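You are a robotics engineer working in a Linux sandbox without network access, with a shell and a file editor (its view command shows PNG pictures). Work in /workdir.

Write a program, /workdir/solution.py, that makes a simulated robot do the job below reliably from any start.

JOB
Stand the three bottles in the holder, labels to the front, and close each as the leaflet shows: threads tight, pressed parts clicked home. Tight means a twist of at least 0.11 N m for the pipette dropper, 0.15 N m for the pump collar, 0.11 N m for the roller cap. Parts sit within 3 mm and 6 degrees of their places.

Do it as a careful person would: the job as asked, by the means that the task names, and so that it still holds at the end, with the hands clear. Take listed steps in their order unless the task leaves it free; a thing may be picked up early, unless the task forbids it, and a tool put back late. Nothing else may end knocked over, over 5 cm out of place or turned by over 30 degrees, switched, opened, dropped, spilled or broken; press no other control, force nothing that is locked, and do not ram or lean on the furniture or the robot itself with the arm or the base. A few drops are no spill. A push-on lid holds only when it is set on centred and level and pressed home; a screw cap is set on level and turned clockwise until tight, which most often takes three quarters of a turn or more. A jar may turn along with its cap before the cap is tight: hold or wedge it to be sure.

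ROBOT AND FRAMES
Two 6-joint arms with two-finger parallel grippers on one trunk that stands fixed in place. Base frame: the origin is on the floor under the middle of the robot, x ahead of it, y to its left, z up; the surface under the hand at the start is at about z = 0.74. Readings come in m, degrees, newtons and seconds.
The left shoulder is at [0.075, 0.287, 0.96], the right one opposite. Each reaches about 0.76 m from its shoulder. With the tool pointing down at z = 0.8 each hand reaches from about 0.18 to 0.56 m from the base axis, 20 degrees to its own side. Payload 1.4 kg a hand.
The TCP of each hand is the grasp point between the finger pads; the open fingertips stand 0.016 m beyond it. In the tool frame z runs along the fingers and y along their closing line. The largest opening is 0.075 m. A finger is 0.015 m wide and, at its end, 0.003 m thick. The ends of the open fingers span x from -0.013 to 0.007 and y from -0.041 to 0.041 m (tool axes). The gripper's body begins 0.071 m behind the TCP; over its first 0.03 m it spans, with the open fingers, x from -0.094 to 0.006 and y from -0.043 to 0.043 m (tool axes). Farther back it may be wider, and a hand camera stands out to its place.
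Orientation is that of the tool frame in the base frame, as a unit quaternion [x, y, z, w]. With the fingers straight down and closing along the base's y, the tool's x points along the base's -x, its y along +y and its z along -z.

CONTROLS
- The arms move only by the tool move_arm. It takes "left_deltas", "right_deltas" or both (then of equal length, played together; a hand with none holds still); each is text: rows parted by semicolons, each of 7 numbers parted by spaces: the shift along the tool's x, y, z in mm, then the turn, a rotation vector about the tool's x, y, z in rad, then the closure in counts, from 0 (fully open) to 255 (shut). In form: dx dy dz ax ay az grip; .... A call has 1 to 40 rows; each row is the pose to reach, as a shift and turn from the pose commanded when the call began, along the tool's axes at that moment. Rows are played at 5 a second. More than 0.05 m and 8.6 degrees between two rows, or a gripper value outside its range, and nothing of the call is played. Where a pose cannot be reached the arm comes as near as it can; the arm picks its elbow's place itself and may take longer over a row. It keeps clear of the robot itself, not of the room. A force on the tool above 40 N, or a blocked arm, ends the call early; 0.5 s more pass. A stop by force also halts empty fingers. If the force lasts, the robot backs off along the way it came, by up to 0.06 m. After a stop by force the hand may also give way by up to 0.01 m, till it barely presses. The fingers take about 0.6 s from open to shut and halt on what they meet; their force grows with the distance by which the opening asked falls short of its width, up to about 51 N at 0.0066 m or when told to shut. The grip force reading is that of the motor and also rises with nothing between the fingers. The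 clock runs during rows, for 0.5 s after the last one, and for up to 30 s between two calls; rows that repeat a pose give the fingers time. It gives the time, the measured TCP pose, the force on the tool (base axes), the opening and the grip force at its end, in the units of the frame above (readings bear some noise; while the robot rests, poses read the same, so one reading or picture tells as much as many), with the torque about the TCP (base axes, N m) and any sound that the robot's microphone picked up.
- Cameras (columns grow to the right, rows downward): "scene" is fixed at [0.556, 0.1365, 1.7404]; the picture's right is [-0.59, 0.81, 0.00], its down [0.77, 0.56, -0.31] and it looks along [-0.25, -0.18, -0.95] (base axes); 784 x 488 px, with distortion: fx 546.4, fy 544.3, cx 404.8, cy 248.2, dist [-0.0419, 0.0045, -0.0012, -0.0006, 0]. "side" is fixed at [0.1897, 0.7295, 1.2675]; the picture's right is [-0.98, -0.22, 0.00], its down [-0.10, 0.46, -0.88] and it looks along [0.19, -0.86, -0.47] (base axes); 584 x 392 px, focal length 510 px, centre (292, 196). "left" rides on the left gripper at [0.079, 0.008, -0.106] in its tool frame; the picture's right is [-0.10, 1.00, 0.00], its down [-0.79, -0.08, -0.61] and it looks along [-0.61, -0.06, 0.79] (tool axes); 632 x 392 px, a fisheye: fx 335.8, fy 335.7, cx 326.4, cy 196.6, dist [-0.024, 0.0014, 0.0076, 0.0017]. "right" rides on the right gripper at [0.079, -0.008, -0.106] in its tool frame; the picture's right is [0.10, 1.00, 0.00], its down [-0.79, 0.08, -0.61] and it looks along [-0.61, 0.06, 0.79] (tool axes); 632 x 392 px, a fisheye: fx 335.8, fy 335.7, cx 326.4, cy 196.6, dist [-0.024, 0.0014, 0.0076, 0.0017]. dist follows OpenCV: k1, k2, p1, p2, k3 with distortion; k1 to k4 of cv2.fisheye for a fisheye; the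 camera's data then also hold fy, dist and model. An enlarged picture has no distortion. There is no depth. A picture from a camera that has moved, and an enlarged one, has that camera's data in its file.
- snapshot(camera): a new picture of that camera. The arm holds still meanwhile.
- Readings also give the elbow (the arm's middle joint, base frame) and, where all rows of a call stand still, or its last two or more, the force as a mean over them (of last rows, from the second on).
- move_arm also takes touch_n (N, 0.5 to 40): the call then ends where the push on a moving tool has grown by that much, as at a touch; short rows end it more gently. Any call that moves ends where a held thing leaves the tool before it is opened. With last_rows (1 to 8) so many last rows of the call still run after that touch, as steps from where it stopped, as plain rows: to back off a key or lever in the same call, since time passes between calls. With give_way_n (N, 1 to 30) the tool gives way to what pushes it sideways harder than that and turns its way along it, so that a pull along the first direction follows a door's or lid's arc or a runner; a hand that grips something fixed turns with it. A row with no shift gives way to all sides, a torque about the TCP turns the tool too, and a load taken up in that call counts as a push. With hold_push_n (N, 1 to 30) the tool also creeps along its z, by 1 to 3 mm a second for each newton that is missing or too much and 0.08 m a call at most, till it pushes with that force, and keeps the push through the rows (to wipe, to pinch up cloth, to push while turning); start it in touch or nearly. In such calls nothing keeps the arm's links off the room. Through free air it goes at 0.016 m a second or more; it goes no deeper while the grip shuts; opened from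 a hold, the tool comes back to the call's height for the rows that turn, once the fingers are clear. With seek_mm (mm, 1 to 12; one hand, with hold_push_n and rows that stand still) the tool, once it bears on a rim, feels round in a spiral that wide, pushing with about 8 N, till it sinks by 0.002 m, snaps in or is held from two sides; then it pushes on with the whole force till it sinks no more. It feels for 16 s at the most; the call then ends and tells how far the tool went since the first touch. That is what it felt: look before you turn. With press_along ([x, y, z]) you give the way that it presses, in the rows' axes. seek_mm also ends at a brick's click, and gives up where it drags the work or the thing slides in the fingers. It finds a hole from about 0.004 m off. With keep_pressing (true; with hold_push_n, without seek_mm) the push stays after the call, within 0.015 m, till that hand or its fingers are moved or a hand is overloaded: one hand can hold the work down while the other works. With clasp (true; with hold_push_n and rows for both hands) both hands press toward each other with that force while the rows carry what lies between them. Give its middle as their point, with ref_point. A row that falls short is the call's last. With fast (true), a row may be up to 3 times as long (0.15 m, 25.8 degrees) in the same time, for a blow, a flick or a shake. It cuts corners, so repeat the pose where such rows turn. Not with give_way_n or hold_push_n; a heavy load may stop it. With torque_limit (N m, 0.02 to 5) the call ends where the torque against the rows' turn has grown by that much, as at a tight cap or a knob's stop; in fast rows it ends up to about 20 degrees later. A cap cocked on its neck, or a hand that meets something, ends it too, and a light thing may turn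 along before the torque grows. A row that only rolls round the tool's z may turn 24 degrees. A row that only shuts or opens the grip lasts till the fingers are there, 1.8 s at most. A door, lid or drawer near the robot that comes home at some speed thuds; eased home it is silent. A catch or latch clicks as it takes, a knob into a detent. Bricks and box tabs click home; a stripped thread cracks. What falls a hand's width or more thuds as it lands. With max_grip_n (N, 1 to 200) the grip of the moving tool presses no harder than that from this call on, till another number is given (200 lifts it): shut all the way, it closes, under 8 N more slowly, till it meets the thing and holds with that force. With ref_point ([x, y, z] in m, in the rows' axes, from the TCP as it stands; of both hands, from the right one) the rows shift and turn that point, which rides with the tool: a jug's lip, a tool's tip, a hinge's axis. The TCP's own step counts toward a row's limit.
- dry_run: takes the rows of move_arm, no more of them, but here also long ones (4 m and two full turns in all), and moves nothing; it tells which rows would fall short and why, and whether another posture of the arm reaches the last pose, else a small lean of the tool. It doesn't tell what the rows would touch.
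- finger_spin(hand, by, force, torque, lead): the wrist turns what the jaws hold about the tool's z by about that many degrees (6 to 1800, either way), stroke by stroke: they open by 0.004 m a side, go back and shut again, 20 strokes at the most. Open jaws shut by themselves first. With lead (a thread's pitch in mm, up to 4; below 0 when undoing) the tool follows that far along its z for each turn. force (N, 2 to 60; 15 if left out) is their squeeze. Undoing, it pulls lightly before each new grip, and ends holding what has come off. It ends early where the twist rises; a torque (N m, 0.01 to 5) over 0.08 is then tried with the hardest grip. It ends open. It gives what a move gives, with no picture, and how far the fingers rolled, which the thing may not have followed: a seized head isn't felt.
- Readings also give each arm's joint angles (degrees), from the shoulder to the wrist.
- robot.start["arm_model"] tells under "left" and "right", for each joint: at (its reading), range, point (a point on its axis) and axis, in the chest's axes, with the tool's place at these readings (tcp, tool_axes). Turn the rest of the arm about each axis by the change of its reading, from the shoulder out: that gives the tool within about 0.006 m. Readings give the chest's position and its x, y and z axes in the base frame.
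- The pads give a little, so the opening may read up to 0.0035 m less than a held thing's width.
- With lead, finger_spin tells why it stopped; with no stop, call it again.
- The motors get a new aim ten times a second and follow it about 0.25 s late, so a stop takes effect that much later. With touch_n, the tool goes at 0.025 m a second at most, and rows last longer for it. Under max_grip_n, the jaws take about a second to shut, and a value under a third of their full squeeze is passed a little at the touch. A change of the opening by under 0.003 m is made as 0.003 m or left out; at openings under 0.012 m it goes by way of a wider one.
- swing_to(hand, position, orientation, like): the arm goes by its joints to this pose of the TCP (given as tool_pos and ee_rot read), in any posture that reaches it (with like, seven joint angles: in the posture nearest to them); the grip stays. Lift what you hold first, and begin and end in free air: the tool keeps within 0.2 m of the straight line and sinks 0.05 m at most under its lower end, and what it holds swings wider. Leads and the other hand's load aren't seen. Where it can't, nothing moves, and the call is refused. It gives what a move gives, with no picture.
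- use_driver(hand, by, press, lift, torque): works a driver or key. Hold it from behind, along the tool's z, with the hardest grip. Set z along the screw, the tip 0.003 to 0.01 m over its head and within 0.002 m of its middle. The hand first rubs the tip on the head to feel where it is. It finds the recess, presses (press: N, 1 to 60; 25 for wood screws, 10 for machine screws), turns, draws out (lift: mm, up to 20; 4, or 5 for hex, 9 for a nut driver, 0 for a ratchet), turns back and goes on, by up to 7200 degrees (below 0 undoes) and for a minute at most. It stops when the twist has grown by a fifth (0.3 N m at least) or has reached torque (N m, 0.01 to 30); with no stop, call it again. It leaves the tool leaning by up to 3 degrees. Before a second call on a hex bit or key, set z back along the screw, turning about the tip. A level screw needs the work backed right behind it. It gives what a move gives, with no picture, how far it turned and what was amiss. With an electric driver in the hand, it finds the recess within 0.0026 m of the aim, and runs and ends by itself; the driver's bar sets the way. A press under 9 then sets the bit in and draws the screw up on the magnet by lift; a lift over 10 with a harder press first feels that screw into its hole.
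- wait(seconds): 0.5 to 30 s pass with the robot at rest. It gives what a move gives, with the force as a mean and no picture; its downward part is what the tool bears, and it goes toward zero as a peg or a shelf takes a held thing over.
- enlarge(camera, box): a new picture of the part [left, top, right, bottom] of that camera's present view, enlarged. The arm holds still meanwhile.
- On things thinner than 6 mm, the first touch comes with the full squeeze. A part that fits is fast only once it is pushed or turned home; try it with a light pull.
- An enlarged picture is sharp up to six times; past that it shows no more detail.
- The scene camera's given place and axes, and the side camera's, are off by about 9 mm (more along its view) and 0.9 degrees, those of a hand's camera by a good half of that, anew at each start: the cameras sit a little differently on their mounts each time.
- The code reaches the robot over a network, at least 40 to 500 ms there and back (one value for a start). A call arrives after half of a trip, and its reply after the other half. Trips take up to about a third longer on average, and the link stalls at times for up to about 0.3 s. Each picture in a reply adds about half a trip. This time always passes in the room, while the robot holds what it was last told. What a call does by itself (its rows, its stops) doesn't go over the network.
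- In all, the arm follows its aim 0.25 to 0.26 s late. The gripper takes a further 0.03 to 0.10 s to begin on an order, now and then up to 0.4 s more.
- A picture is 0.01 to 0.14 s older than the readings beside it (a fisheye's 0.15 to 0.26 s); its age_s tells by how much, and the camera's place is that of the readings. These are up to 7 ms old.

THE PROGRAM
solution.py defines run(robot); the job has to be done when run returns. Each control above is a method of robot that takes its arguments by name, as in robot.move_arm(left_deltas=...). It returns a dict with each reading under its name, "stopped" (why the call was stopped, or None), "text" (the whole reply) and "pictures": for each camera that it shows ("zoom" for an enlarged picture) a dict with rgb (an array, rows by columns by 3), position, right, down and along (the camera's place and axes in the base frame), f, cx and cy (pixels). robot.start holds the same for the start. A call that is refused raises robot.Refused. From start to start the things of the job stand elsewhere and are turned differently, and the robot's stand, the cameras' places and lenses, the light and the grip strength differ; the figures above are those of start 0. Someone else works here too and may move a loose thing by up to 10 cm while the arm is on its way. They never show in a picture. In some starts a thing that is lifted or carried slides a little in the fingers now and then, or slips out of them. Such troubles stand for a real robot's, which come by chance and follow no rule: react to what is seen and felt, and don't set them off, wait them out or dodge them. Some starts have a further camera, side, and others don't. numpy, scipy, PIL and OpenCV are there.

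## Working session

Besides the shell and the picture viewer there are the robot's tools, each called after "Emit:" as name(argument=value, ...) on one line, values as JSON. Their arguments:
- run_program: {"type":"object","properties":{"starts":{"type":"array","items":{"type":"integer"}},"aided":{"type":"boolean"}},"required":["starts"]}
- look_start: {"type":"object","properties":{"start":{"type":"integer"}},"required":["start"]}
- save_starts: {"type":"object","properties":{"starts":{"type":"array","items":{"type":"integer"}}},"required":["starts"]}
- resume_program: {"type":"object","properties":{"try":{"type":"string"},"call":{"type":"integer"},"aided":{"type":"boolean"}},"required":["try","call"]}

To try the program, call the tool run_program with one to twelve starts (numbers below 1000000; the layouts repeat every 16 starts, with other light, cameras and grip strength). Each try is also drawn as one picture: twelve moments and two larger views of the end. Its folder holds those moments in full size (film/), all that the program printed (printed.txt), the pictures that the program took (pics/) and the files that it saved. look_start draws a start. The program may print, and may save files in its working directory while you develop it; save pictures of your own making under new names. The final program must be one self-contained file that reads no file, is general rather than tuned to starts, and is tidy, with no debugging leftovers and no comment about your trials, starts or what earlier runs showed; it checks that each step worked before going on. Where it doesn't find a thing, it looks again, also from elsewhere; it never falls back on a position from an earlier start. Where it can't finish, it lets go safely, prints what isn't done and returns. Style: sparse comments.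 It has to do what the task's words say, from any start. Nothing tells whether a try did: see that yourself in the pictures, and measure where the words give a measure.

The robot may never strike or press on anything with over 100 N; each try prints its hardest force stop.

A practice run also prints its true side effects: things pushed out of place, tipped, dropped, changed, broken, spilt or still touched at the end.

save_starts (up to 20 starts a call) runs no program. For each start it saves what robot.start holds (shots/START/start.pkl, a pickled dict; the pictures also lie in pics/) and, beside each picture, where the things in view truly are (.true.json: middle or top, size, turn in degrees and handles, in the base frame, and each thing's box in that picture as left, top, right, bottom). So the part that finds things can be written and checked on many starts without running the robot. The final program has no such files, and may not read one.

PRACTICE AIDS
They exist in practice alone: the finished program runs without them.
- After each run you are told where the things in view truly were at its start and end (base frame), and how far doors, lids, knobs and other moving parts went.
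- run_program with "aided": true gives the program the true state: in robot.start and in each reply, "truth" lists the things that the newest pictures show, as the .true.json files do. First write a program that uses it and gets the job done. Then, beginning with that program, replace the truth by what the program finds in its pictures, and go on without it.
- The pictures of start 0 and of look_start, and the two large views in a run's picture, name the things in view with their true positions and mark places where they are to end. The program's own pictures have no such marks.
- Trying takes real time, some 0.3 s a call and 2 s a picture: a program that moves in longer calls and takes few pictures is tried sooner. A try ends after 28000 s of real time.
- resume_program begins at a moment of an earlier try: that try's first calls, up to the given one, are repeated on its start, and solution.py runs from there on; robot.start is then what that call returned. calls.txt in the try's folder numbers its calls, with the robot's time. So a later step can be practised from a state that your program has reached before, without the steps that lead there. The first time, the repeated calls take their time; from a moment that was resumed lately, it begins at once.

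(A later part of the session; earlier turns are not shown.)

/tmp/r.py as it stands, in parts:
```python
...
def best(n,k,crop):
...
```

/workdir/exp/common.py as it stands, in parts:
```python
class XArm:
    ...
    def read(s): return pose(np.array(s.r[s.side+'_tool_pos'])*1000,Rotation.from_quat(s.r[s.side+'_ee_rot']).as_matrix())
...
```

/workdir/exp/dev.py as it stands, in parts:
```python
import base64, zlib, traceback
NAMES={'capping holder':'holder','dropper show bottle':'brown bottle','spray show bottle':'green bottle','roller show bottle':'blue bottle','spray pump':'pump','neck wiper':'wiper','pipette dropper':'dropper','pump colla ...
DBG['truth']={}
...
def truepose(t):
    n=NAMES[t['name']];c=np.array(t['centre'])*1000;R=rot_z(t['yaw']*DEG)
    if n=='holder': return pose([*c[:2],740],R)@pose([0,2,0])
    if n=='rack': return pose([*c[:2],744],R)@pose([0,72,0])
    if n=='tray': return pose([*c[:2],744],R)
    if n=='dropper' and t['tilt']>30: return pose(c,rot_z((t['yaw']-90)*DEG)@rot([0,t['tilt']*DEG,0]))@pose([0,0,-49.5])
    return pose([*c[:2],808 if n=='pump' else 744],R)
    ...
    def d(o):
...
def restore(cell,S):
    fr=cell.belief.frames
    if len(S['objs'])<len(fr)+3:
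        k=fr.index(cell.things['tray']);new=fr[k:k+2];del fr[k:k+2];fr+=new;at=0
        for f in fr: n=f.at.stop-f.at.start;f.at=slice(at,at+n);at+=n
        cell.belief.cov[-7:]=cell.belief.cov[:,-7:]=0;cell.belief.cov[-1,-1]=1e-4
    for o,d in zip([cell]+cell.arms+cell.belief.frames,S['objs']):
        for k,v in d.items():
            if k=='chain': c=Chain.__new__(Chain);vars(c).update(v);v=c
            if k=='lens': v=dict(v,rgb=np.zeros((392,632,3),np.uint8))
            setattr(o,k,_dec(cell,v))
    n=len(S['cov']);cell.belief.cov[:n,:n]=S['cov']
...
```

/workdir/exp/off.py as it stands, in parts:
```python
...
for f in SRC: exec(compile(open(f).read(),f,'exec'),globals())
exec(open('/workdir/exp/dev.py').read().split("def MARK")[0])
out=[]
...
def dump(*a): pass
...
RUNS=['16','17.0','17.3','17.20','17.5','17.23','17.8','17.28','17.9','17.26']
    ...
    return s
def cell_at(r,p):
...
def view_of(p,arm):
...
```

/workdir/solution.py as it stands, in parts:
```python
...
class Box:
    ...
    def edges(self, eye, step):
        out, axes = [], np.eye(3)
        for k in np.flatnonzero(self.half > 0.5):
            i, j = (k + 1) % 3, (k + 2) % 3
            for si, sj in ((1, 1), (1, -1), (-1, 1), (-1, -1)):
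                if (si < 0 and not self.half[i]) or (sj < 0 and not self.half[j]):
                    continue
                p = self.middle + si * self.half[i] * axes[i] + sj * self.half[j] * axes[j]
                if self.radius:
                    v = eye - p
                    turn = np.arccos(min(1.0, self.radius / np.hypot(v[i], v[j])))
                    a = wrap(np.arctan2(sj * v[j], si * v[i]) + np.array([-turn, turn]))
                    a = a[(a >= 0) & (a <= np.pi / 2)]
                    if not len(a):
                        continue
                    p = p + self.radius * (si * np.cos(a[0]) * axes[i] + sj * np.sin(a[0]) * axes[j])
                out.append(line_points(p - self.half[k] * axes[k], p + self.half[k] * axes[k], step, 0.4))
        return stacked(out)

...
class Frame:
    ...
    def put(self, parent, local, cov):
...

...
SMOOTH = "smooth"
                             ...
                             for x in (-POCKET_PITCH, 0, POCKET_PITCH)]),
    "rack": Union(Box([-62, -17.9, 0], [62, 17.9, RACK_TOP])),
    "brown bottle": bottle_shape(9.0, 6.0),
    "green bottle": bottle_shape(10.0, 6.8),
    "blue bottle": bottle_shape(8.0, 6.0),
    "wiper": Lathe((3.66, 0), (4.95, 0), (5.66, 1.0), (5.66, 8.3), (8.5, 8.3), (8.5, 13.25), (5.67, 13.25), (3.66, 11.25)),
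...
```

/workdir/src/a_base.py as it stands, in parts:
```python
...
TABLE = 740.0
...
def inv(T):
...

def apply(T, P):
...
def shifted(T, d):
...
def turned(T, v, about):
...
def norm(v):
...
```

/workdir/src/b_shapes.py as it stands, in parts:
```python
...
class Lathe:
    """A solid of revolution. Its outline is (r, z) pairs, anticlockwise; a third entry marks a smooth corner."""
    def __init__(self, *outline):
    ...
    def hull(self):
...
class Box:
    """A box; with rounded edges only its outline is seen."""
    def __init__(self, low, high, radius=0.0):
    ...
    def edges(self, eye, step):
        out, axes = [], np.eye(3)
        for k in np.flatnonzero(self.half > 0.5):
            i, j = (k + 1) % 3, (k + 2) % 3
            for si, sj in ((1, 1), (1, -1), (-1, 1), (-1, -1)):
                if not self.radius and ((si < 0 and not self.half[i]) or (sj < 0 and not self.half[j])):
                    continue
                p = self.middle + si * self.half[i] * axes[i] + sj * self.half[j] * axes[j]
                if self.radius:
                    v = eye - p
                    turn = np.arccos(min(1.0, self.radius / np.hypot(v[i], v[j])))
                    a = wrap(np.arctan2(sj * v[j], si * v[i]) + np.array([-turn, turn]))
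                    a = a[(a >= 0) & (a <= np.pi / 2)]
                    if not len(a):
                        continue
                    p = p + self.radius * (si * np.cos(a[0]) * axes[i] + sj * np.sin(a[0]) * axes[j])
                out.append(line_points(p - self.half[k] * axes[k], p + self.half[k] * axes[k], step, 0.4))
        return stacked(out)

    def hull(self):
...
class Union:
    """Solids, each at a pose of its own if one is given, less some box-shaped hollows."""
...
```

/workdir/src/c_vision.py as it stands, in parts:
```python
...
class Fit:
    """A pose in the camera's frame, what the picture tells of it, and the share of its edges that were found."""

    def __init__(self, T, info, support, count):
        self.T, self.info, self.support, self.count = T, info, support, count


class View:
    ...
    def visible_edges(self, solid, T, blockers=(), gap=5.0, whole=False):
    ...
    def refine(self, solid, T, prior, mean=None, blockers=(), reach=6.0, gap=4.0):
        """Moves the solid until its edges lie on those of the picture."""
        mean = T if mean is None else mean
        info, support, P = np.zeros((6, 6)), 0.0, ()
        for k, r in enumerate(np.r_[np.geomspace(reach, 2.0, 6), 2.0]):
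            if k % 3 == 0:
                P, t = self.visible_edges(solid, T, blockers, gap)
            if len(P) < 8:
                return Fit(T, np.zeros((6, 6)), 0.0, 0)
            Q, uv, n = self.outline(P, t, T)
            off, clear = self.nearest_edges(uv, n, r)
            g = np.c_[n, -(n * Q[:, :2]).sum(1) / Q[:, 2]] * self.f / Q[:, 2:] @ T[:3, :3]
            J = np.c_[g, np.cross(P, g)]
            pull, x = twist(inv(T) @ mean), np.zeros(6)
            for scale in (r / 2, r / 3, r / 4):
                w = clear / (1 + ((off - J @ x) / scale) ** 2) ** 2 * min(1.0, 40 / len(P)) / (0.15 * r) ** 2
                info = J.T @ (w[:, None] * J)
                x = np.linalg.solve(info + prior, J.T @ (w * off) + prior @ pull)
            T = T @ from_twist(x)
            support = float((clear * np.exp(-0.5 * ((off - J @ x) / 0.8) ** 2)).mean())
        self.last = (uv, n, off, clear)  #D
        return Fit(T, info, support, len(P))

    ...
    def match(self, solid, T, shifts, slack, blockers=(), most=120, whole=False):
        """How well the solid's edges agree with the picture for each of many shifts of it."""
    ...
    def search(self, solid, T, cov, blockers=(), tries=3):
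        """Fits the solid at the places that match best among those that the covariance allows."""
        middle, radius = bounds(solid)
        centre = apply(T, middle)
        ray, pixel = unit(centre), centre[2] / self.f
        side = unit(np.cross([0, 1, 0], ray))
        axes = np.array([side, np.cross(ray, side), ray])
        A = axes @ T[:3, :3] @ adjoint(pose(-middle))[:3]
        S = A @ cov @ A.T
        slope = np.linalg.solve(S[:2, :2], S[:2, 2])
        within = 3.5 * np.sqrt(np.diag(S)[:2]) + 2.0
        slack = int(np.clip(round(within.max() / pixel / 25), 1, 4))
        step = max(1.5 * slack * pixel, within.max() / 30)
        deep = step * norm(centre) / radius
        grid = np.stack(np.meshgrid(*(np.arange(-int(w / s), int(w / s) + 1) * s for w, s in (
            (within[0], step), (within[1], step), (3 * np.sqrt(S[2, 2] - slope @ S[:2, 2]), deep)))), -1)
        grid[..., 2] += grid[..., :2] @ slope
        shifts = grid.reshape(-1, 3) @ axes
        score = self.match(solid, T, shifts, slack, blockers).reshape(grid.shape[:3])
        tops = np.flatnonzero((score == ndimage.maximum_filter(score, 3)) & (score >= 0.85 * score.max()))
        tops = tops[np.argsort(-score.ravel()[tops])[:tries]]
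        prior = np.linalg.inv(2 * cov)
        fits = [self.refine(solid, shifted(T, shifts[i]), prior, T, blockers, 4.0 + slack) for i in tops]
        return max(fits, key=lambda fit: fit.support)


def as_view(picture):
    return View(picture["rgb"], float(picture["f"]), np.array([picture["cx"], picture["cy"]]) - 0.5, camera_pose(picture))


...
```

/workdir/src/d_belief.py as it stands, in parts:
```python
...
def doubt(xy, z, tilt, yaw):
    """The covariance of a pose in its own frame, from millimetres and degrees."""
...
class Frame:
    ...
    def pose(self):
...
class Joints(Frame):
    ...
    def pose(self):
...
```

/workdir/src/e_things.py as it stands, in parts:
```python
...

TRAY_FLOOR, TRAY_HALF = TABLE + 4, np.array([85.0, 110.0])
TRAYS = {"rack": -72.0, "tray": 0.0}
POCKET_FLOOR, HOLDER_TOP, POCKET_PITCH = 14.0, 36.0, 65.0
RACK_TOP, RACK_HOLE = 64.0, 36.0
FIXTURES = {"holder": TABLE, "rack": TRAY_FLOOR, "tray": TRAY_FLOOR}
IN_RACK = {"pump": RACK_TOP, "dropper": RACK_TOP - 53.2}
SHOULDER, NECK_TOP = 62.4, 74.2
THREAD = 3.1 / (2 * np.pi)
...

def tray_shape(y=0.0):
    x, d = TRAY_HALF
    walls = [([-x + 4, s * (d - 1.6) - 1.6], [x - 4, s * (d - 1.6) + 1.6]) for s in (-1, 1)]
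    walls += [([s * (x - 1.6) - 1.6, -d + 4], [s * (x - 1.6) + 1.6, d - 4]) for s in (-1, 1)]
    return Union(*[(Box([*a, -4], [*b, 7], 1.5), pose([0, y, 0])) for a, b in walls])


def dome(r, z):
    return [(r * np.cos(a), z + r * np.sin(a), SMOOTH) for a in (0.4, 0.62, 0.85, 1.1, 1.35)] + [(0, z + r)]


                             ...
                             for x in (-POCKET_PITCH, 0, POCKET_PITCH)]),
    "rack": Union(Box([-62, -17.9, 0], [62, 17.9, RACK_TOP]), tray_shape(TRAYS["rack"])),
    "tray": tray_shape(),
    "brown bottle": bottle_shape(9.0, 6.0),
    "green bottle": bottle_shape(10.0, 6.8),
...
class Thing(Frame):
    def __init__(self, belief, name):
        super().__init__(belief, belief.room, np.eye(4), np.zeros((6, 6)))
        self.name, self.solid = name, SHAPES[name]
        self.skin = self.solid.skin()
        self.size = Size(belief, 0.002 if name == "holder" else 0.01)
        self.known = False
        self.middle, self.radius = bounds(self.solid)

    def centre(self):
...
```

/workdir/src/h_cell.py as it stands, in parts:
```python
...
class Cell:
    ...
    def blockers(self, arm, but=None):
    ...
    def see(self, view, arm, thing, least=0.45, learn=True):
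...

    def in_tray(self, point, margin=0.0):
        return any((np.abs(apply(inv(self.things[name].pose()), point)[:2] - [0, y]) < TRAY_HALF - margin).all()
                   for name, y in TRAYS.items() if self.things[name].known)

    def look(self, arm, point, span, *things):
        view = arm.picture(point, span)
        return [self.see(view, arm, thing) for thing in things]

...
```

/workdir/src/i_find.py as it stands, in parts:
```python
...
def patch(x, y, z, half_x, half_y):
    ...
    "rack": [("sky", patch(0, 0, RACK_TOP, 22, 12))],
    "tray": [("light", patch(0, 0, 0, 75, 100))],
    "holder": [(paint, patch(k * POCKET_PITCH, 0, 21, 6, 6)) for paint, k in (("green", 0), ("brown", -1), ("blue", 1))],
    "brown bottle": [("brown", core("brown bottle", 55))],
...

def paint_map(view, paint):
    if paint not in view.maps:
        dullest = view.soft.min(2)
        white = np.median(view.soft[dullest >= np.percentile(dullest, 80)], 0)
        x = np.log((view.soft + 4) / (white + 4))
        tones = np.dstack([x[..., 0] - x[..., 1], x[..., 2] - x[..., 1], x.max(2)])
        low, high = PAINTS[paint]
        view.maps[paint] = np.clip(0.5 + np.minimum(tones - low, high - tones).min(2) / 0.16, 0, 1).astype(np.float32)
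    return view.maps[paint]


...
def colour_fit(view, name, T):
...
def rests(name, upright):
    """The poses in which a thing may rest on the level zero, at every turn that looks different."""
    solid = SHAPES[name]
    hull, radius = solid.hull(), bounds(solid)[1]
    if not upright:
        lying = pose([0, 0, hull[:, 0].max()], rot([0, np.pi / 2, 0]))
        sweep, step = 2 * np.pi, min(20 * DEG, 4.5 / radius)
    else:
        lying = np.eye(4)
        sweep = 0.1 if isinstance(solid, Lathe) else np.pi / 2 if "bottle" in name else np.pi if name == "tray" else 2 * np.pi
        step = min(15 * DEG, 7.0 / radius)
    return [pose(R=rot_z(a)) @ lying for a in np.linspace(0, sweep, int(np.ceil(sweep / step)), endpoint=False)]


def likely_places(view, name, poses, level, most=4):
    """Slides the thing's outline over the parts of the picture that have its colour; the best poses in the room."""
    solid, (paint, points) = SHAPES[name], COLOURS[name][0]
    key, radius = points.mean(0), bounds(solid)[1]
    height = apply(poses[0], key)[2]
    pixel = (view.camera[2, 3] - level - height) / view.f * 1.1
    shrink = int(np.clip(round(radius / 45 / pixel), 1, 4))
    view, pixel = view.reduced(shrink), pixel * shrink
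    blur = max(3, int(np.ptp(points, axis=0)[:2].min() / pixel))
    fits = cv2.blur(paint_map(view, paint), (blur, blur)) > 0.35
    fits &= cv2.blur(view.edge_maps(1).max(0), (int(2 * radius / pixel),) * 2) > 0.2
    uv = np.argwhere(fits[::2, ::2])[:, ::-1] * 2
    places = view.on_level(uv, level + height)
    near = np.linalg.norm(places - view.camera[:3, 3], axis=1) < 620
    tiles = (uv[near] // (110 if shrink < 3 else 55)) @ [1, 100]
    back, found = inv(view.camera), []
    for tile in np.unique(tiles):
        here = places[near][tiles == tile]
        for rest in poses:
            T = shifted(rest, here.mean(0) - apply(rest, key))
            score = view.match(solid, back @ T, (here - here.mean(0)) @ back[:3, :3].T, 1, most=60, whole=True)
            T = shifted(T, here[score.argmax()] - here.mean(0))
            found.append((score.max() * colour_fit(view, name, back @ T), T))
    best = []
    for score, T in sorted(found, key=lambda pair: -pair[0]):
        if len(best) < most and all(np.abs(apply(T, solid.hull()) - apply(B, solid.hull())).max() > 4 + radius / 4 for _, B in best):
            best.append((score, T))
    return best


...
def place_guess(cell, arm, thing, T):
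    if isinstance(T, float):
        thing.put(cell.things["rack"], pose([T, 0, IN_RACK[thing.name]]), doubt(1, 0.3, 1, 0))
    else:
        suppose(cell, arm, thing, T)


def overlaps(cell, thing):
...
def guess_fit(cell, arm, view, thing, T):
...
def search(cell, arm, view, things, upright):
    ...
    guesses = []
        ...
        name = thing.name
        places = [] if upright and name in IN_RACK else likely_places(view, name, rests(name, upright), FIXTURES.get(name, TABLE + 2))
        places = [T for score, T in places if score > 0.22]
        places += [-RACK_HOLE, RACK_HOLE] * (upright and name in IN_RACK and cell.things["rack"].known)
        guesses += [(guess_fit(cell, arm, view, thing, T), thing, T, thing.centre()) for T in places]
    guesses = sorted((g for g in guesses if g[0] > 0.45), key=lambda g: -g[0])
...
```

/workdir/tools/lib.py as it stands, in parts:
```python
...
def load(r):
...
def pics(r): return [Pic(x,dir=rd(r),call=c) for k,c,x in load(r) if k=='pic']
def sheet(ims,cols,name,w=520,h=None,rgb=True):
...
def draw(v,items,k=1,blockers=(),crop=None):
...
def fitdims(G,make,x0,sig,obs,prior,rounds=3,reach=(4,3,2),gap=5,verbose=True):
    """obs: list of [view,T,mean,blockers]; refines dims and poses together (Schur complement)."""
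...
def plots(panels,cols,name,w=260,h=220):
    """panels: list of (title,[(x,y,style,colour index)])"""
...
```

View /workdir/v/a.jpg

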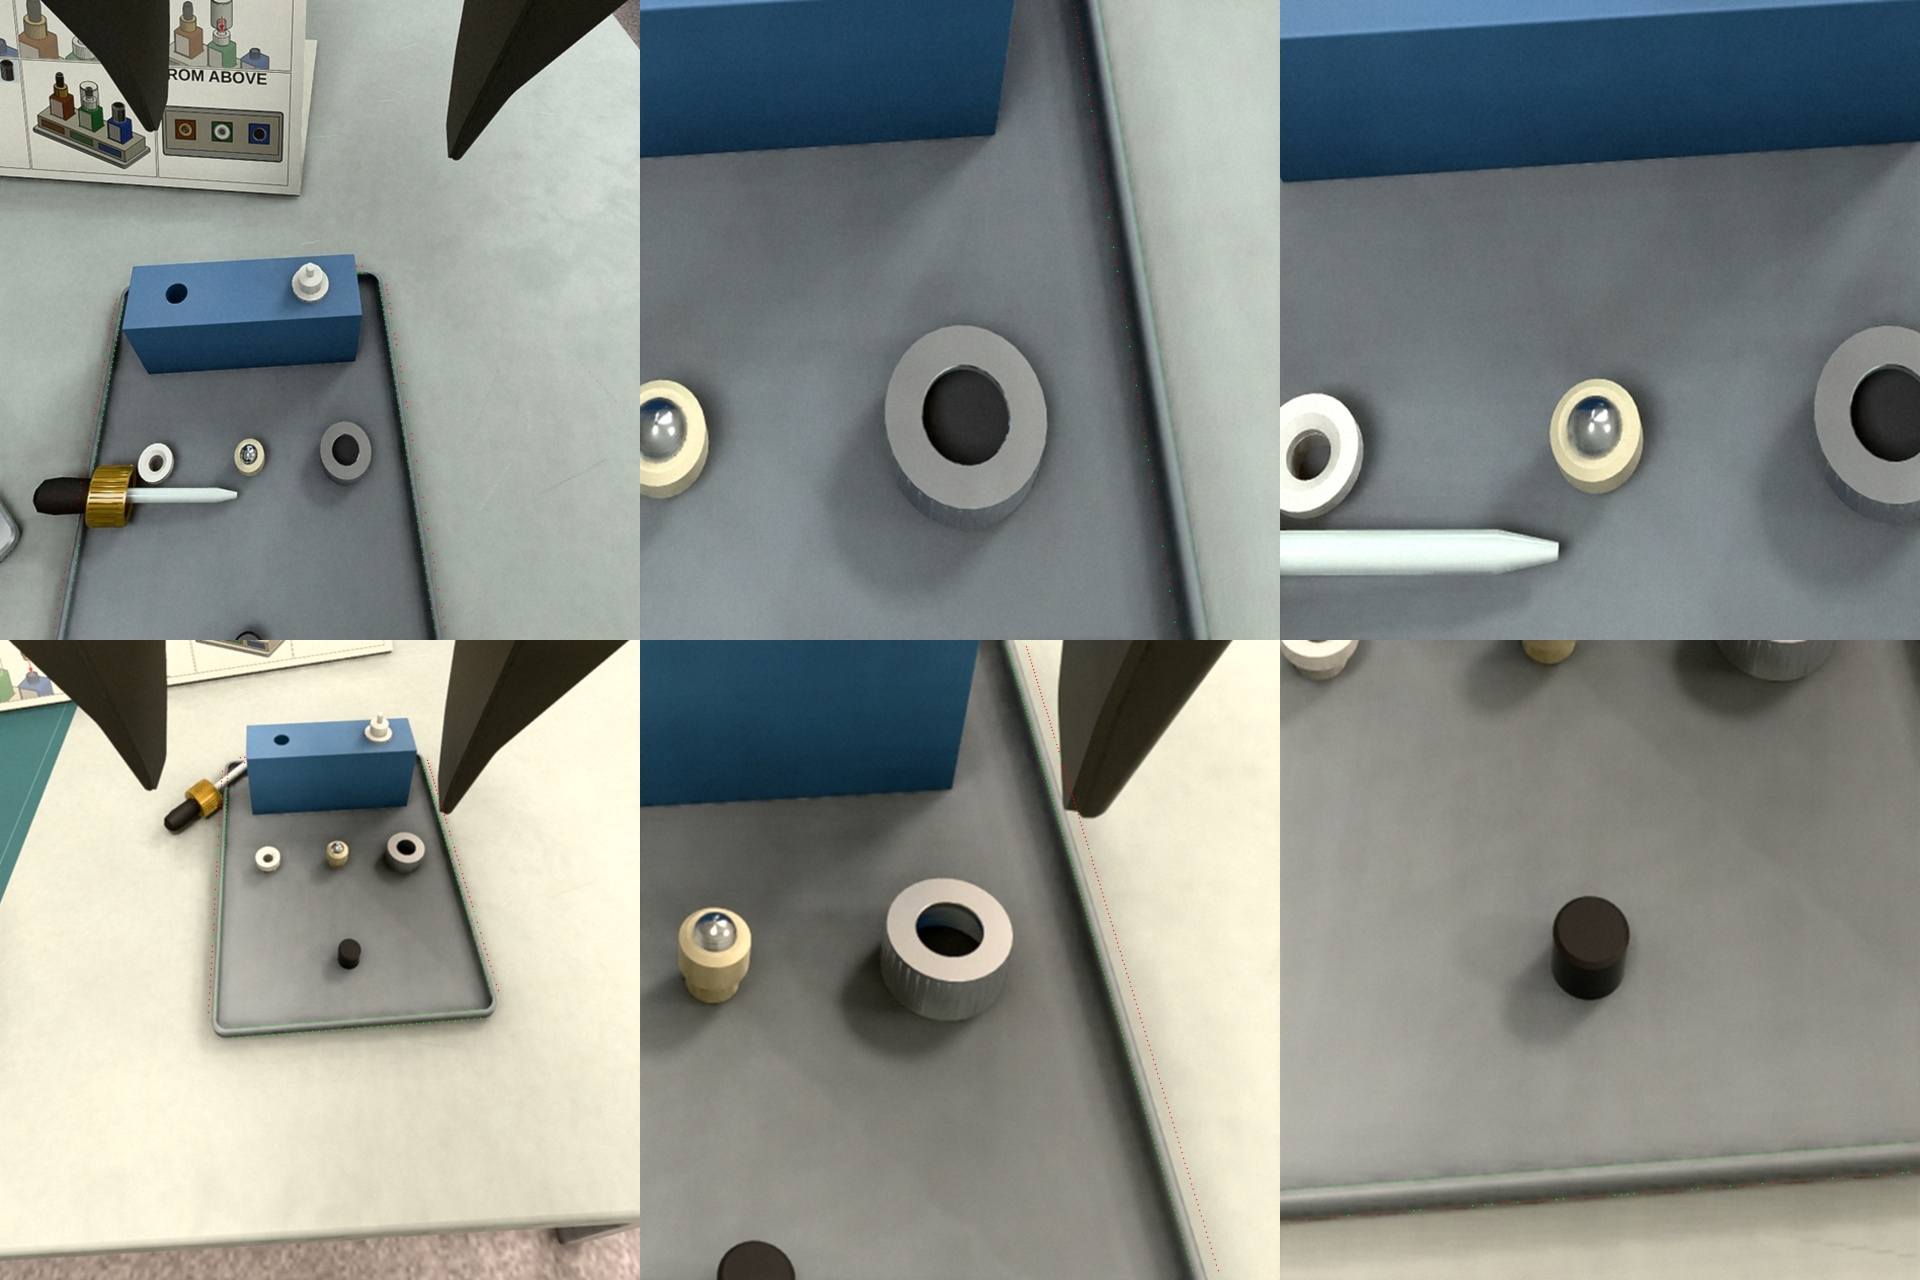

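```bash
cd /workdir && python3 - <<'E'
import sys; sys.path.insert(0,'/workdir')
from tools.ed import *
sub('src/b_shapes.py','if not self.radius and ((si < 0 and not self.half[i]) or (sj < 0 and not self.half[j])):','if (si < 0 and not self.half[i]) or (sj < 0 and not self.half[j]):')
cut('src/e_things.py','def tray_shape','def dome','''def tray_shape():
    x, y = TRAY_HALF
    return Union(*[Box([6 - x, s * y, 6], [x - 6, s * y, 6]) for s in (-1, 1)],
                 *[Box([s * x, 6 - y, 6], [s * x, y - 6, 6]) for s in (-1, 1)])


''')
sub('src/e_things.py','''    "rack": Union(Box([-62, -17.9, 0], [62, 17.9, RACK_TOP]), tray_shape(TRAYS["rack"])),
    "tray": tray_shape(),
''','''    "rack": Union(Box([-62, -17.9, 0], [62, 17.9, RACK_TOP])),
    "white tray": tray_shape(),
    "grey tray": tray_shape(),
''')
sub('src/e_things.py','''np.array([85.0, 110.0])
TRAYS = {"rack": -72.0, "tray": 0.0}
''','''np.array([85.7, 111.0])
''')
cut('src/e_things.py','RACK_TOP, RACK_HOLE','SHOULDER,','''RACK_TOP = 64.0
FIXTURES = {"holder": TABLE, "rack": TRAY_FLOOR, "white tray": TRAY_FLOOR, "grey tray": TRAY_FLOOR}
''')
sub('src/e_things.py','0.002 if name == "holder" else 0.01','0.002 if name == "holder" else 0.02 if "tray" in name else 0.01')
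cut('src/h_cell.py','    def in_tray','    def look','''    def in_tray(self, point, margin=0.0):
        trays = [t for t in self.things.values() if t.known and "tray" in t.name]
        return any((np.abs(apply(inv(t.pose()), point)[:2]) < TRAY_HALF - margin).all() for t in trays)

''')
sub('src/i_find.py','''    "tray": [("light", patch(0, 0, 0, 75, 100))],
''','''    "white tray": [("light", patch(0, 0, 0, 75, 100))],
''')
sub('src/i_find.py','''np.pi if name == "tray" else 2 * np.pi''','''2 * np.pi if name == "holder" else np.pi''')
sub('src/i_find.py','''def paint_map(''','''# Places that the rack offers: its two holes, and its tray on either side.
ON_RACK = {
    "pump": [pose([x, 0, RACK_TOP]) for x in (-36, 36)],
    "dropper": [pose([x, 0, RACK_TOP - 53.2]) for x in (-36, 36)],
    "grey tray": [pose([0, y, 0]) for y in (-72, 72)],
}


def paint_map(''')
sub('src/i_find.py','''    if isinstance(T, float):
        thing.put(cell.things["rack"], pose([T, 0, IN_RACK[thing.name]]), doubt(1, 0.3, 1, 0))''','''    if T[2, 3] < TABLE / 2:
        thing.put(cell.things["rack"], T, doubt(1.2, 0.3, 1 * (thing.name not in FIXTURES), 0.3))''')
cut('src/i_find.py','        places = [] if upright','        guesses +=','''        if upright and name in ON_RACK:
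            places = ON_RACK[name] * cell.things["rack"].known
        else:
            places = likely_places(view, name, rests(name, upright), FIXTURES.get(name, TABLE + 2))
''')
sub('src/i_find.py','''        if len(best) < most and all(np.abs(apply(T, solid.hull()) - apply(B, solid.hull())).max() > 4 + radius / 4 for _, B in best):
            best.append((score, T))
    return best''','''        apart = [np.abs(apply(T, solid.hull()) - apply(B, solid.hull())).max() for B in best]
        if score > 0.2 and len(best) < most and min(apart, default=np.inf) > 4 + radius / 4:
            best.append(T)
    return best''')
sub('src/c_vision.py','''    def __init__(self, T, info, support, count):
        self.T, self.info, self.support, self.count = T, info, support, count''','''    def __init__(self, T, info, hits, outward):
        self.T, self.info, self.count = T, info, len(hits)
        self.support = float(hits.sum() / max(self.count, 1))
        sides = np.arange(8) * np.pi / 4
        weights = np.maximum(outward @ [np.cos(sides), np.sin(sides)], 0) ** 6
        self.weakest = float(((hits @ weights + 0.3) / (weights.sum(0) + 1))[weights.sum(0) > 2].min(initial=self.support))''')
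sub('src/c_vision.py','''and the share of its edges that were found."""''','''and the share of its edges that were found,
    in all and on its weakest side."""''')
sub('src/c_vision.py','''        info, support, P = np.zeros((6, 6)), 0.0, ()
''','')
sub('src/c_vision.py','return Fit(T, np.zeros((6, 6)), 0.0, 0)','return Fit(T, np.zeros((6, 6)), np.zeros(0), np.zeros((0, 2)))')
sub('src/c_vision.py','''            support = float((clear * np.exp(-0.5 * ((off - J @ x) / 0.8) ** 2)).mean())
        self.last = (uv, n, off, clear)  #D
        return Fit(T, info, support, len(P))''','''        outward = n * np.sign(((uv - uv.mean(0)) * n).sum(1))[:, None]
        return Fit(T, info, clear * np.exp(-0.5 * ((off - J @ x) / 0.8) ** 2), outward)''')
sub('exp/dev.py',"'show bottle tray':'tray'","'show bottle tray':'white tray'")
sub('exp/dev.py',"if n=='tray':","if n=='white tray':")
sub('exp/dev.py',"k=fr.index(cell.things['tray']);new=fr[k:k+2];del fr[k:k+2]","k=fr.index(cell.things['white tray']);new=fr[k:k+4];del fr[k:k+4]")
sub('exp/dev.py',"cell.belief.cov[-7:]=cell.belief.cov[:,-7:]=0;cell.belief.cov[-1,-1]=1e-4","cell.belief.cov[-14:]=cell.belief.cov[:,-14:]=0;cell.belief.cov[-1,-1]=cell.belief.cov[-8,-8]=4e-4")
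E
cat > /tmp/f5.py <<'E'
exec(open('/workdir/exp/off.py').read())
rows=[]
for r in RUNS[int(sys.argv[1])::2]:
    P={p['n']:p for p in pics(r)}
    for n,a,ref in((4,0,5),(5,0,5),(6,0,5),(7,0,5),(9,1,10),(10,1,10),(11,1,10),(12,1,10),(14,1,10)):
        c=cell_at(r,P[ref]);arm=c.arms[a];v=view_of(P[4 if a==0 else 9],arm)
        for nm in(('brown bottle','green bottle','blue bottle','cap') if a==0 else ('ball','collar','button')): c.see(v,arm,c.things[nm])
        v=view_of(P[n],arm);X={k:t.centre() for k,t in c.things.items() if t.known}
        for k,t in c.things.items(): t.known=t.known and k in FIXTURES
        if r=='16': X['wiper']=X['wiper']+[0,0,0]
        for nm in(('cap','cover','brown bottle','green bottle','blue bottle','wiper') if a==0 else('wiper','ball','collar','button','dropper','pump','cover')):
          t=c.things[nm]
          for up in(True,False):
            if up and nm in ON_RACK: pl=ON_RACK[nm]
            else: pl=likely_places(v,nm,rests(nm,up),742,2)
            for T in pl:
                place_guess(c,arm,t,T)
                if overlaps(c,t): continue
                f=c.see(v,arm,t,.3,False)
                if f is None: continue
                W=arm.camera.pose()@f.T;ctr=apply(W,t.middle);near=min(X,key=lambda k:norm(X[k]-ctr));near=near if norm(X[near]-ctr)<9 else '-'
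                true=near==nm and (up!=(nm=='dropper' or nm=='wiper' and r=='16'))
                whole=len(v.visible_edges(t.solid,f.T,(),4.0,True)[0])
                rows.append((r,n,nm,up,near,true,f.support,f.weakest,f.count/whole,colour_fit(v,nm,f.T)))
pickle.dump(rows,open('/tmp/rows%s.pkl'%sys.argv[1],'wb'))
E
export OMP_NUM_THREADS=1 OPENBLAS_NUM_THREADS=1; time (python3 /tmp/f5.py 0 & python3 /tmp/f5.py 1; wait)
cat > /tmp/f6.py <<'E'
import sys; sys.path.insert(0,'/workdir')
from tools.lib import *
R=sum([pickle.load(open('/tmp/rows%d.pkl'%i,'rb')) for i in(0,1)],[]);pan=[]
for nm in('cap','cover','bottle','wiper','ball','collar','button','dropper','pump'):
  for zoom in(0,1):
    ser=[(np.array([.3,.9]),np.array([0,.9]),'o',6),(np.array([.3,.9]),np.array([.4,.4]),'-',7),(np.array([.6,.6]),np.array([0,.9]),'-',7)]
    for col,sel in((3,lambda x:not x[5] and x[4]=='-'),(1,lambda x:not x[5] and x[4]!='-' and x[4]!=x[2]),(0,lambda x:not x[5] and x[4]==x[2]),(2,lambda x:x[5])):
        A=np.array([x[6:8] for x in R if nm in x[2] and (x[1] not in(4,9))==zoom and sel(x) and x[8]>.6]).reshape(-1,2);ser.append((A[:,0],A[:,1],'o',col))
    pan.append((nm+(' zoom' if zoom else ' wide'),ser))
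plots(pan,6,'a.jpg',300,260)
E
python3 /tmp/f6.py
```

```text
real	9m7.153s
user	17m46.222s
sys	0m8.832s
```

View /workdir/v/a.jpg

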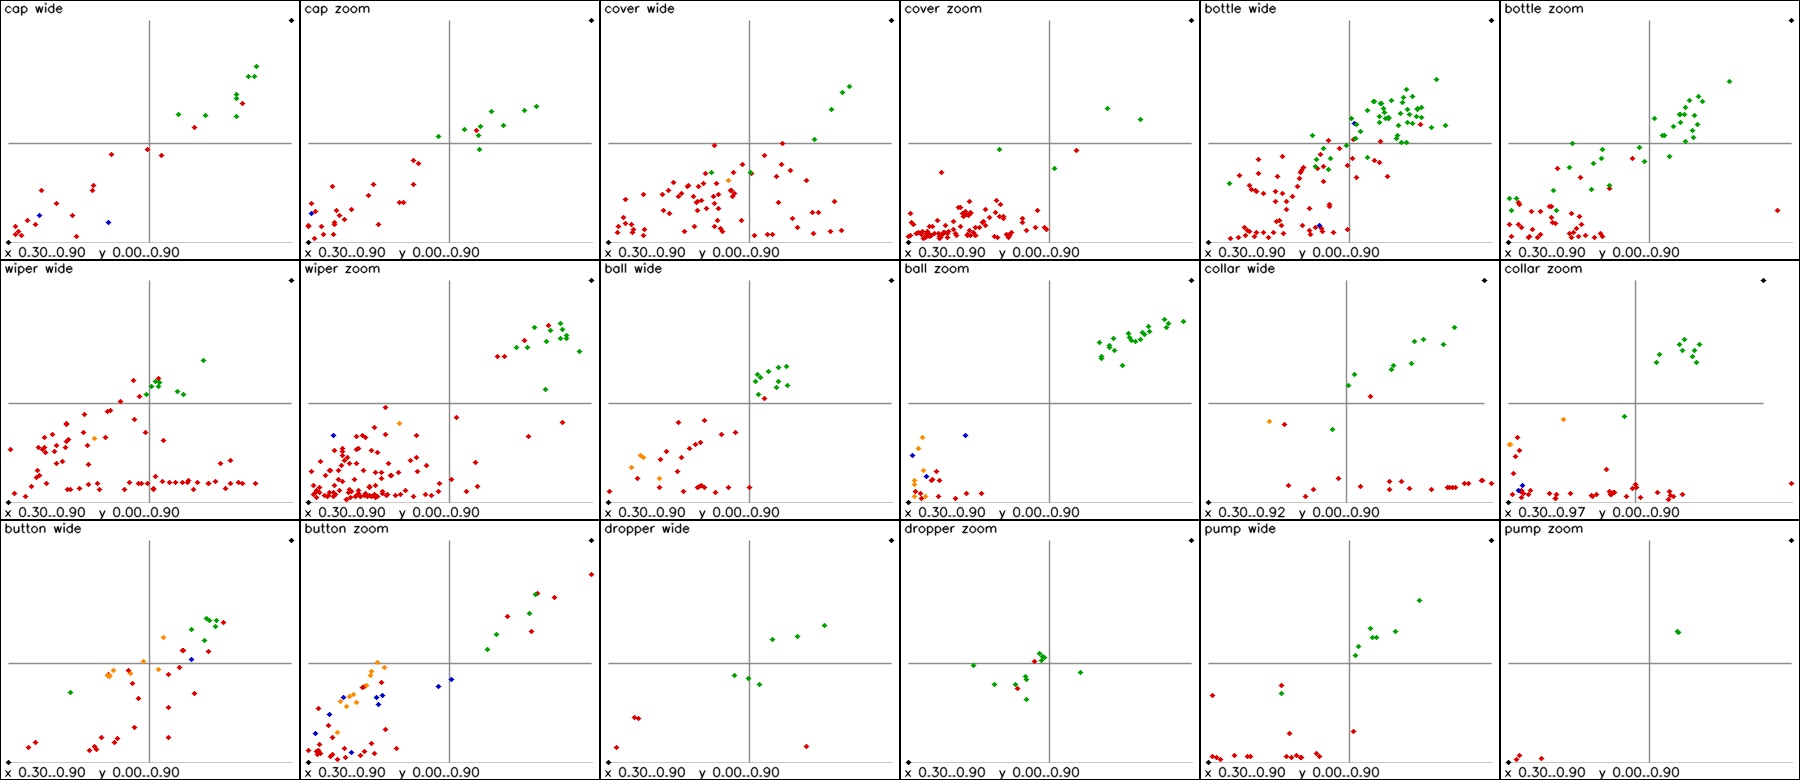

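```bash
cd /workdir && export OMP_NUM_THREADS=1 OPENBLAS_NUM_THREADS=1; python3 - <<'E'
import pickle
R=sum([pickle.load(open('/tmp/rows%d.pkl'%i,'rb')) for i in(0,1)],[])
for x in R:
    if x[1] not in(4,9) and not x[5] and x[6]+x[7]>.88 and x[8]>.6: print(x[:5],['%.2f'%a for a in x[6:]])
E
cat > /tmp/f7.py <<'E'
exec(open('/workdir/exp/off.py').read())
obs=[]
for r in RUNS:
    P={p['n']:p for p in pics(r)};c=cell_at(r,P[10]);arm=c.arms[1];t=c.things['dropper'];t.known=False
    v=view_of(P[9],arm)
    for nm in('ball','collar','button'): c.see(v,arm,c.things[nm])
    v=view_of(P[11],arm);G=[(guess_fit(c,arm,v,t,T),T) for T in likely_places(v,'dropper',rests('dropper',False),742)]
    if not G: print(r,'none');continue
    s,T=max(G,key=lambda g:g[0]);place_guess(c,arm,t,T);f=c.see(v,arm,t,.3)
    if f is None: print(r,'no fit');continue
    print(r,'%.2f'%s,t.centre(),t.pose()[:3,2],'%.2f %.2f'%(f.support,f.weakest));T=inv(arm.camera.pose())@t.pose()
    if s>.45: obs.append([v,T,T,c.blockers(arm,t)])
def mk(x):
    r0,zt,rg,rb,zc0,rc,zc1,r1,r2,z2,r3,z3,r4,z4=x
    return Lathe((0,0),(r0,0),(rg,zt,SMOOTH),(rg,67.8),(rb,67.8),(rb,zc0),(rc,zc0),(rc,zc1),(r1,zc1),(r2,z2,SMOOTH),(r3,z3,SMOOTH),(r4,z4),(0,z4))
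x0=[1.26,10,3.05,9.3,53.2,12.7,70.8,7.4,7.8,88,6.6,95,3.3,99]
x=fitdims(globals(),mk,x0,[1,2,1,1,1,.3,1,1,1,2,1,2,1,.2],obs,np.linalg.inv(doubt(3,3,4,4)),reach=(6,4,2.5))
sheet([draw(a[0],[(mk(x),a[1])],3,a[3],crop=30)[::-1,::-1] for a in obs[:6]],3,'a.jpg',640)
E
python3 /tmp/f7.py
```

```text
('16', 11, 'button', True, '-') ['0.78', '0.68', '0.65', '1.00']
('16', 11, 'dropper', False, '-') ['0.57', '0.41', '1.01', '1.00']
('16', 14, 'button', True, '-') ['0.77', '0.53', '1.00', '1.00']
('17.3', 10, 'wiper', True, '-') ['0.70', '0.59', '1.00', '1.00']
('17.3', 11, 'wiper', True, '-') ['0.72', '0.59', '1.00', '1.00']
('17.3', 14, 'button', True, '-') ['0.72', '0.59', '1.00', '1.00']
('17.5', 12, 'collar', False, '-') ['0.97', '0.08', '0.69', '1.00']
('17.9', 6, 'green bottle', False, '-') ['0.56', '0.34', '0.75', '1.00']
('17.9', 11, 'button', True, '-') ['0.90', '0.76', '0.70', '1.00']
('17.20', 5, 'blue bottle', False, '-') ['0.87', '0.13', '0.63', '0.22']
('17.20', 5, 'wiper', False, '-') ['0.84', '0.32', '0.77', '0.78']
('17.20', 5, 'wiper', False, '-') ['0.61', '0.34', '1.00', '1.00']
('17.20', 6, 'cover', True, '-') ['0.66', '0.37', '1.00', '1.00']
('17.20', 6, 'wiper', False, '-') ['0.76', '0.26', '0.82', '1.00']
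('17.20', 7, 'cap', True, '-') ['0.66', '0.45', '1.00', '1.00']
('17.20', 10, 'wiper', True, '-') ['0.81', '0.72', '1.00', '1.00']
('17.28', 10, 'wiper', True, '-') ['0.76', '0.66', '1.00', '1.00']
('17.28', 10, 'button', False, 'button') ['0.60', '0.33', '0.90', '1.00']
('17.28', 14, 'button', False, 'button') ['0.58', '0.30', '1.02', '1.00']
('17.26', 14, 'button', True, '-') ['0.82', '0.67', '1.00', '1.00']
16 0.49 [ 481.12 -146.28  760.29] [ 0.48 -0.87 -0.1 ] 0.49 0.32
17.0 0.59 [ 364.45 -266.32  755.46] [0.04 1.   0.08] 0.59 0.43
17.3 0.58 [ 604.21 -279.67  755.15] [-0.71  0.7  -0.05] 0.58 0.43
17.20 0.67 [ 487.27 -453.76  757.87] [0.14 0.99 0.  ] 0.67 0.36
17.5 none
17.23 none
17.8 0.49 [ 485.92 -183.24  761.13] [-0.89  0.45  0.  ] 0.53 0.31
17.28 0.42 [ 527.73 -270.62  756.73] [ 0.33 -0.94  0.01] 0.42 0.23
17.9 0.55 [ 358.6  -435.21  755.87] [-0.06 -1.    0.02] 0.55 0.35
17.26 0.55 [ 414.89 -502.71  752.65] [ 0.99 -0.1   0.01] 0.55 0.25
dims [ 1.14 10.13  3.04 10.62 53.17 12.77 71.01  6.95  7.81 88.11  6.58 96.18  3.   99.18] 
  sd [0.04 0.23 0.01 0.05 0.09 0.02 0.12 0.03 0.02 0.24 0.04 0.17 0.07 0.16] support 0.682 0.601
```

View /workdir/v/a.jpg

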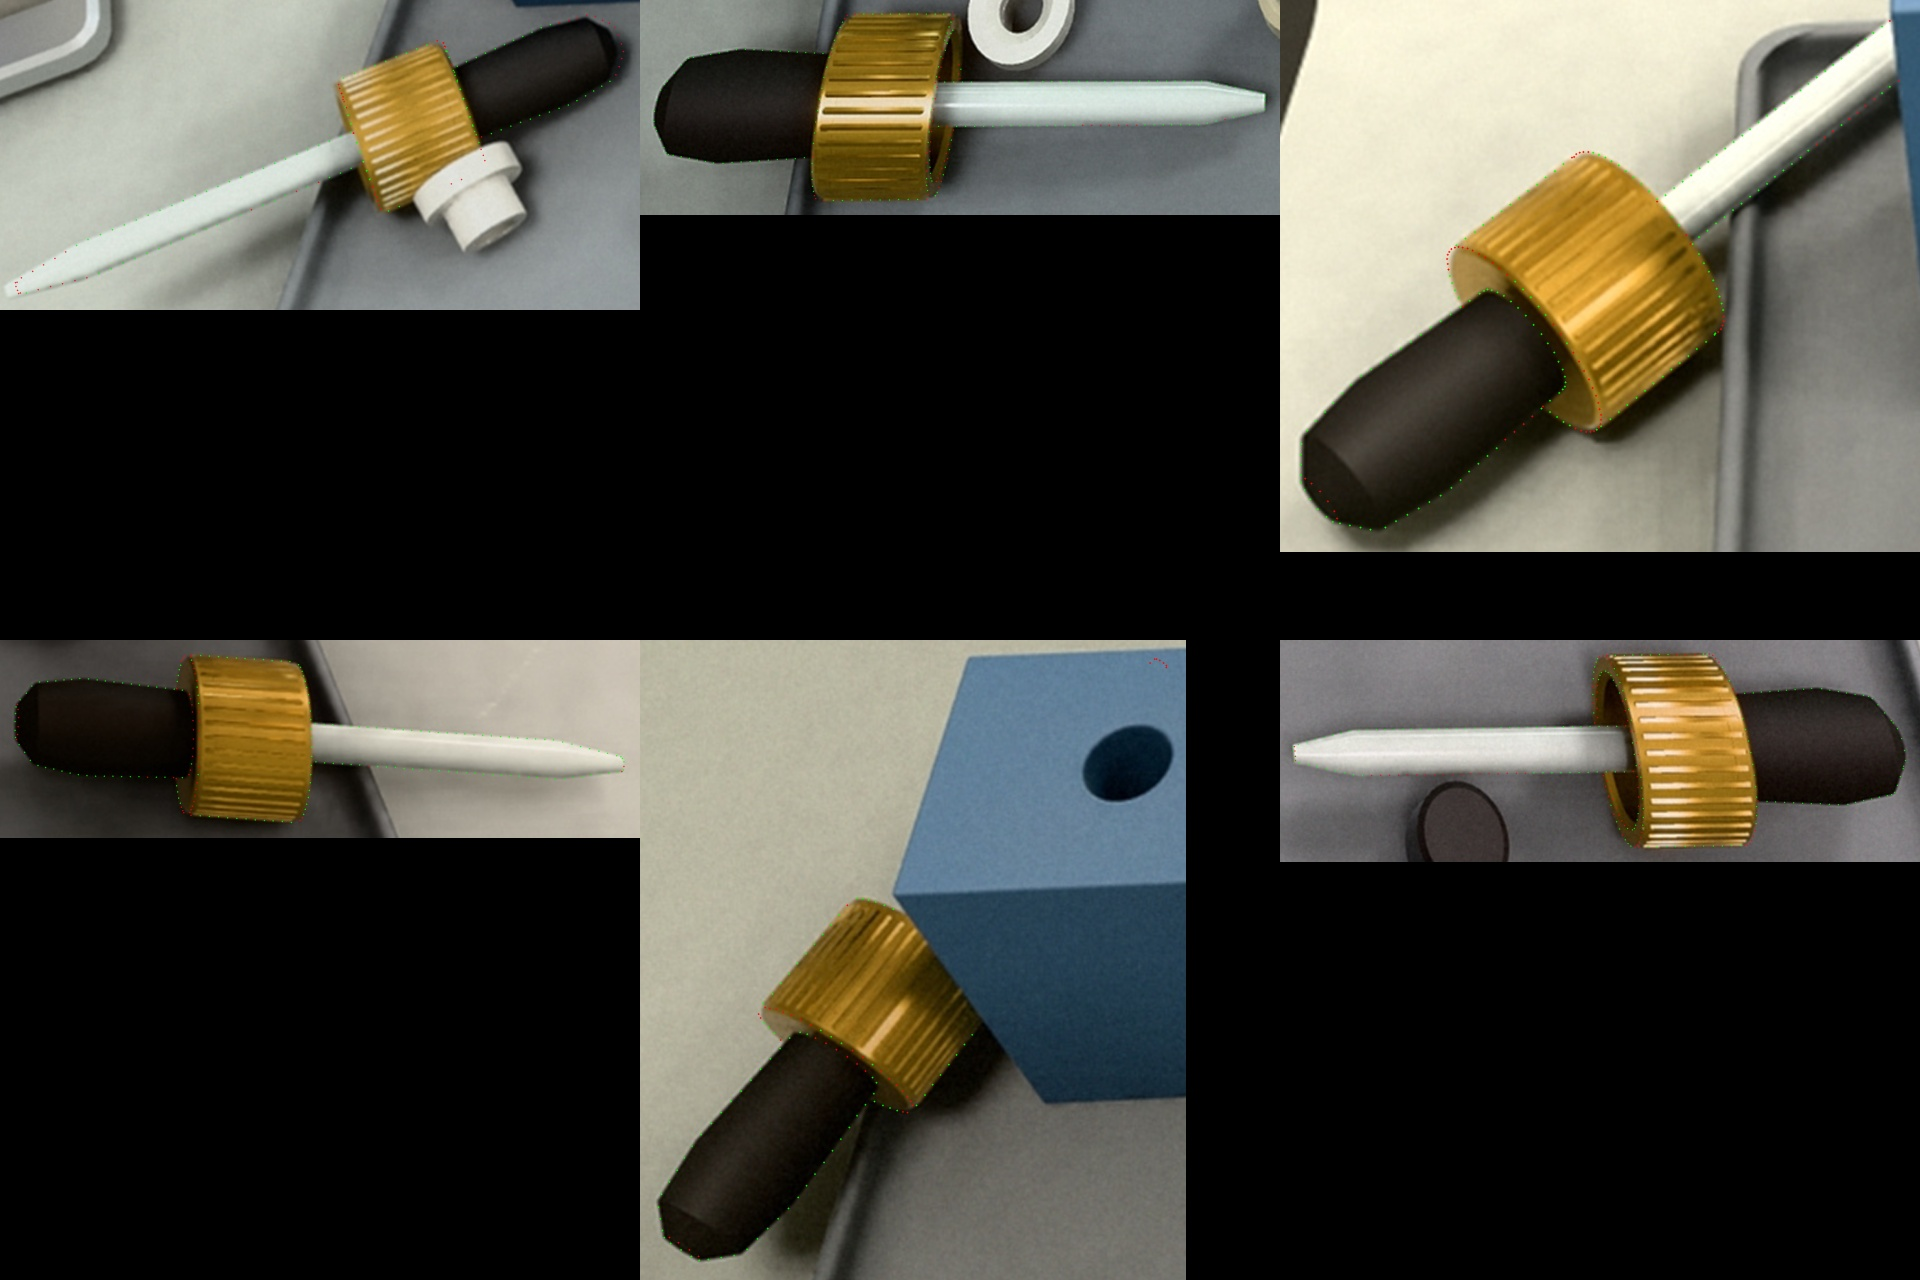

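```bash
cd /workdir && export OMP_NUM_THREADS=1 OPENBLAS_NUM_THREADS=1; python3 - <<'E'
import sys; sys.path.insert(0,'/workdir')
from tools.ed import *
cut('src/c_vision.py','        score = self.match(solid, T, shifts, slack, blockers).reshape','def as_view','''        values, ways = np.linalg.eigh(cov[3:, 3:] * ([[1, 1, 0], [1, 1, 0], [0, 0, 0]] if isinstance(solid, Lathe) else 1))
        turns = [np.zeros(3)]
        for sigma, way in zip(np.sqrt(values[1:]), ways.T[1:]):
            n = min(2, int(sigma * radius / pixel / (3 + 2 * slack)))
            turns = [v + way * k * 2 * sigma / (n + 0.5) for v in turns for k in range(-n, n + 1)]
        starts = [T @ turned(np.eye(4), v, middle) for v in turns]
        score = np.array([self.match(solid, start, shifts, slack, blockers).reshape(grid.shape[:3]) for start in starts])
        tops = np.flatnonzero((score == ndimage.maximum_filter(score, (1, 3, 3, 3))) & (score >= 0.85 * score.max()))
        tops = tops[np.argsort(-score.ravel()[tops])[:tries]]
        prior = np.linalg.inv(2 * cov)
        fits = [self.refine(solid, shifted(starts[i // len(shifts)], shifts[i % len(shifts)]), prior, T, blockers, 4.0 + slack)
                for i in tops]
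        return max(fits, key=lambda fit: fit.support)


''')
sub('/tmp/f7.py'[1:].replace('tmp','../tmp'),'''    r0,zt,rg,rb,zc0,rc,zc1,r1,r2,z2,r3,z3,r4,z4=x''','''    r0,zt,rg,rb,zc0,rc,zc1,r1,r2,z2,r3,z3,r4,z4,ch=x''')
sub('../tmp/f7.py','(rc,zc1),(r1,zc1)','(rc,zc1-ch,SMOOTH),(rc-ch,zc1),(r1,zc1)')
sub('../tmp/f7.py','(r4,z4),(0,z4))','(r4,z4,SMOOTH),(0,z4+.3))')
sub('../tmp/f7.py','x0=[1.26,10,3.05,9.3,53.2,12.7,70.8,7.4,7.8,88,6.6,95,3.3,99]','x0=[1.14,10.1,3.04,10.6,53.2,12.77,71.2,6.95,7.8,88.1,6.6,96.2,2.5,99.1,.9]')
sub('../tmp/f7.py','1,2,1,.2]','1,2,1,.2,.5]')
E
python3 /tmp/f7.py; python3 - <<'E'
import cv2
a=cv2.imread('/workdir/v/a.jpg');cv2.imwrite('/workdir/v/a.jpg',a[:330])
E
```

```text
16 0.67 [ 480.   -144.87  761.  ] [ 0.54 -0.81 -0.22] 0.67 0.22
17.0 0.59 [ 364.45 -266.32  755.46] [0.04 1.   0.08] 0.59 0.43
17.3 0.58 [ 604.21 -279.67  755.15] [-0.71  0.7  -0.05] 0.58 0.43
17.20 0.67 [ 487.46 -454.13  757.01] [0.14 0.99 0.  ] 0.67 0.36
17.5 none
17.23 none
17.8 0.51 [ 486.79 -182.33  758.99] [-0.89  0.46 -0.02] 0.54 0.36
17.28 0.56 [ 525.32 -269.55  759.75] [ 0.42 -0.9  -0.09] 0.56 0.39
17.9 0.55 [ 358.6  -435.21  755.87] [-0.06 -1.    0.02] 0.55 0.35
17.26 0.55 [ 414.89 -502.71  752.65] [ 0.99 -0.1   0.01] 0.55 0.25
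dims [ 1.17 10.15  3.04 10.69 53.2  12.8  71.25  6.99  7.8  88.32  6.58 96.28  3.   99.28  0.78] 
  sd [0.04 0.21 0.01 0.05 0.09 0.02 0.12 0.03 0.02 0.23 0.04 0.16 0.09 0.16 0.04] support 0.737 0.664
```

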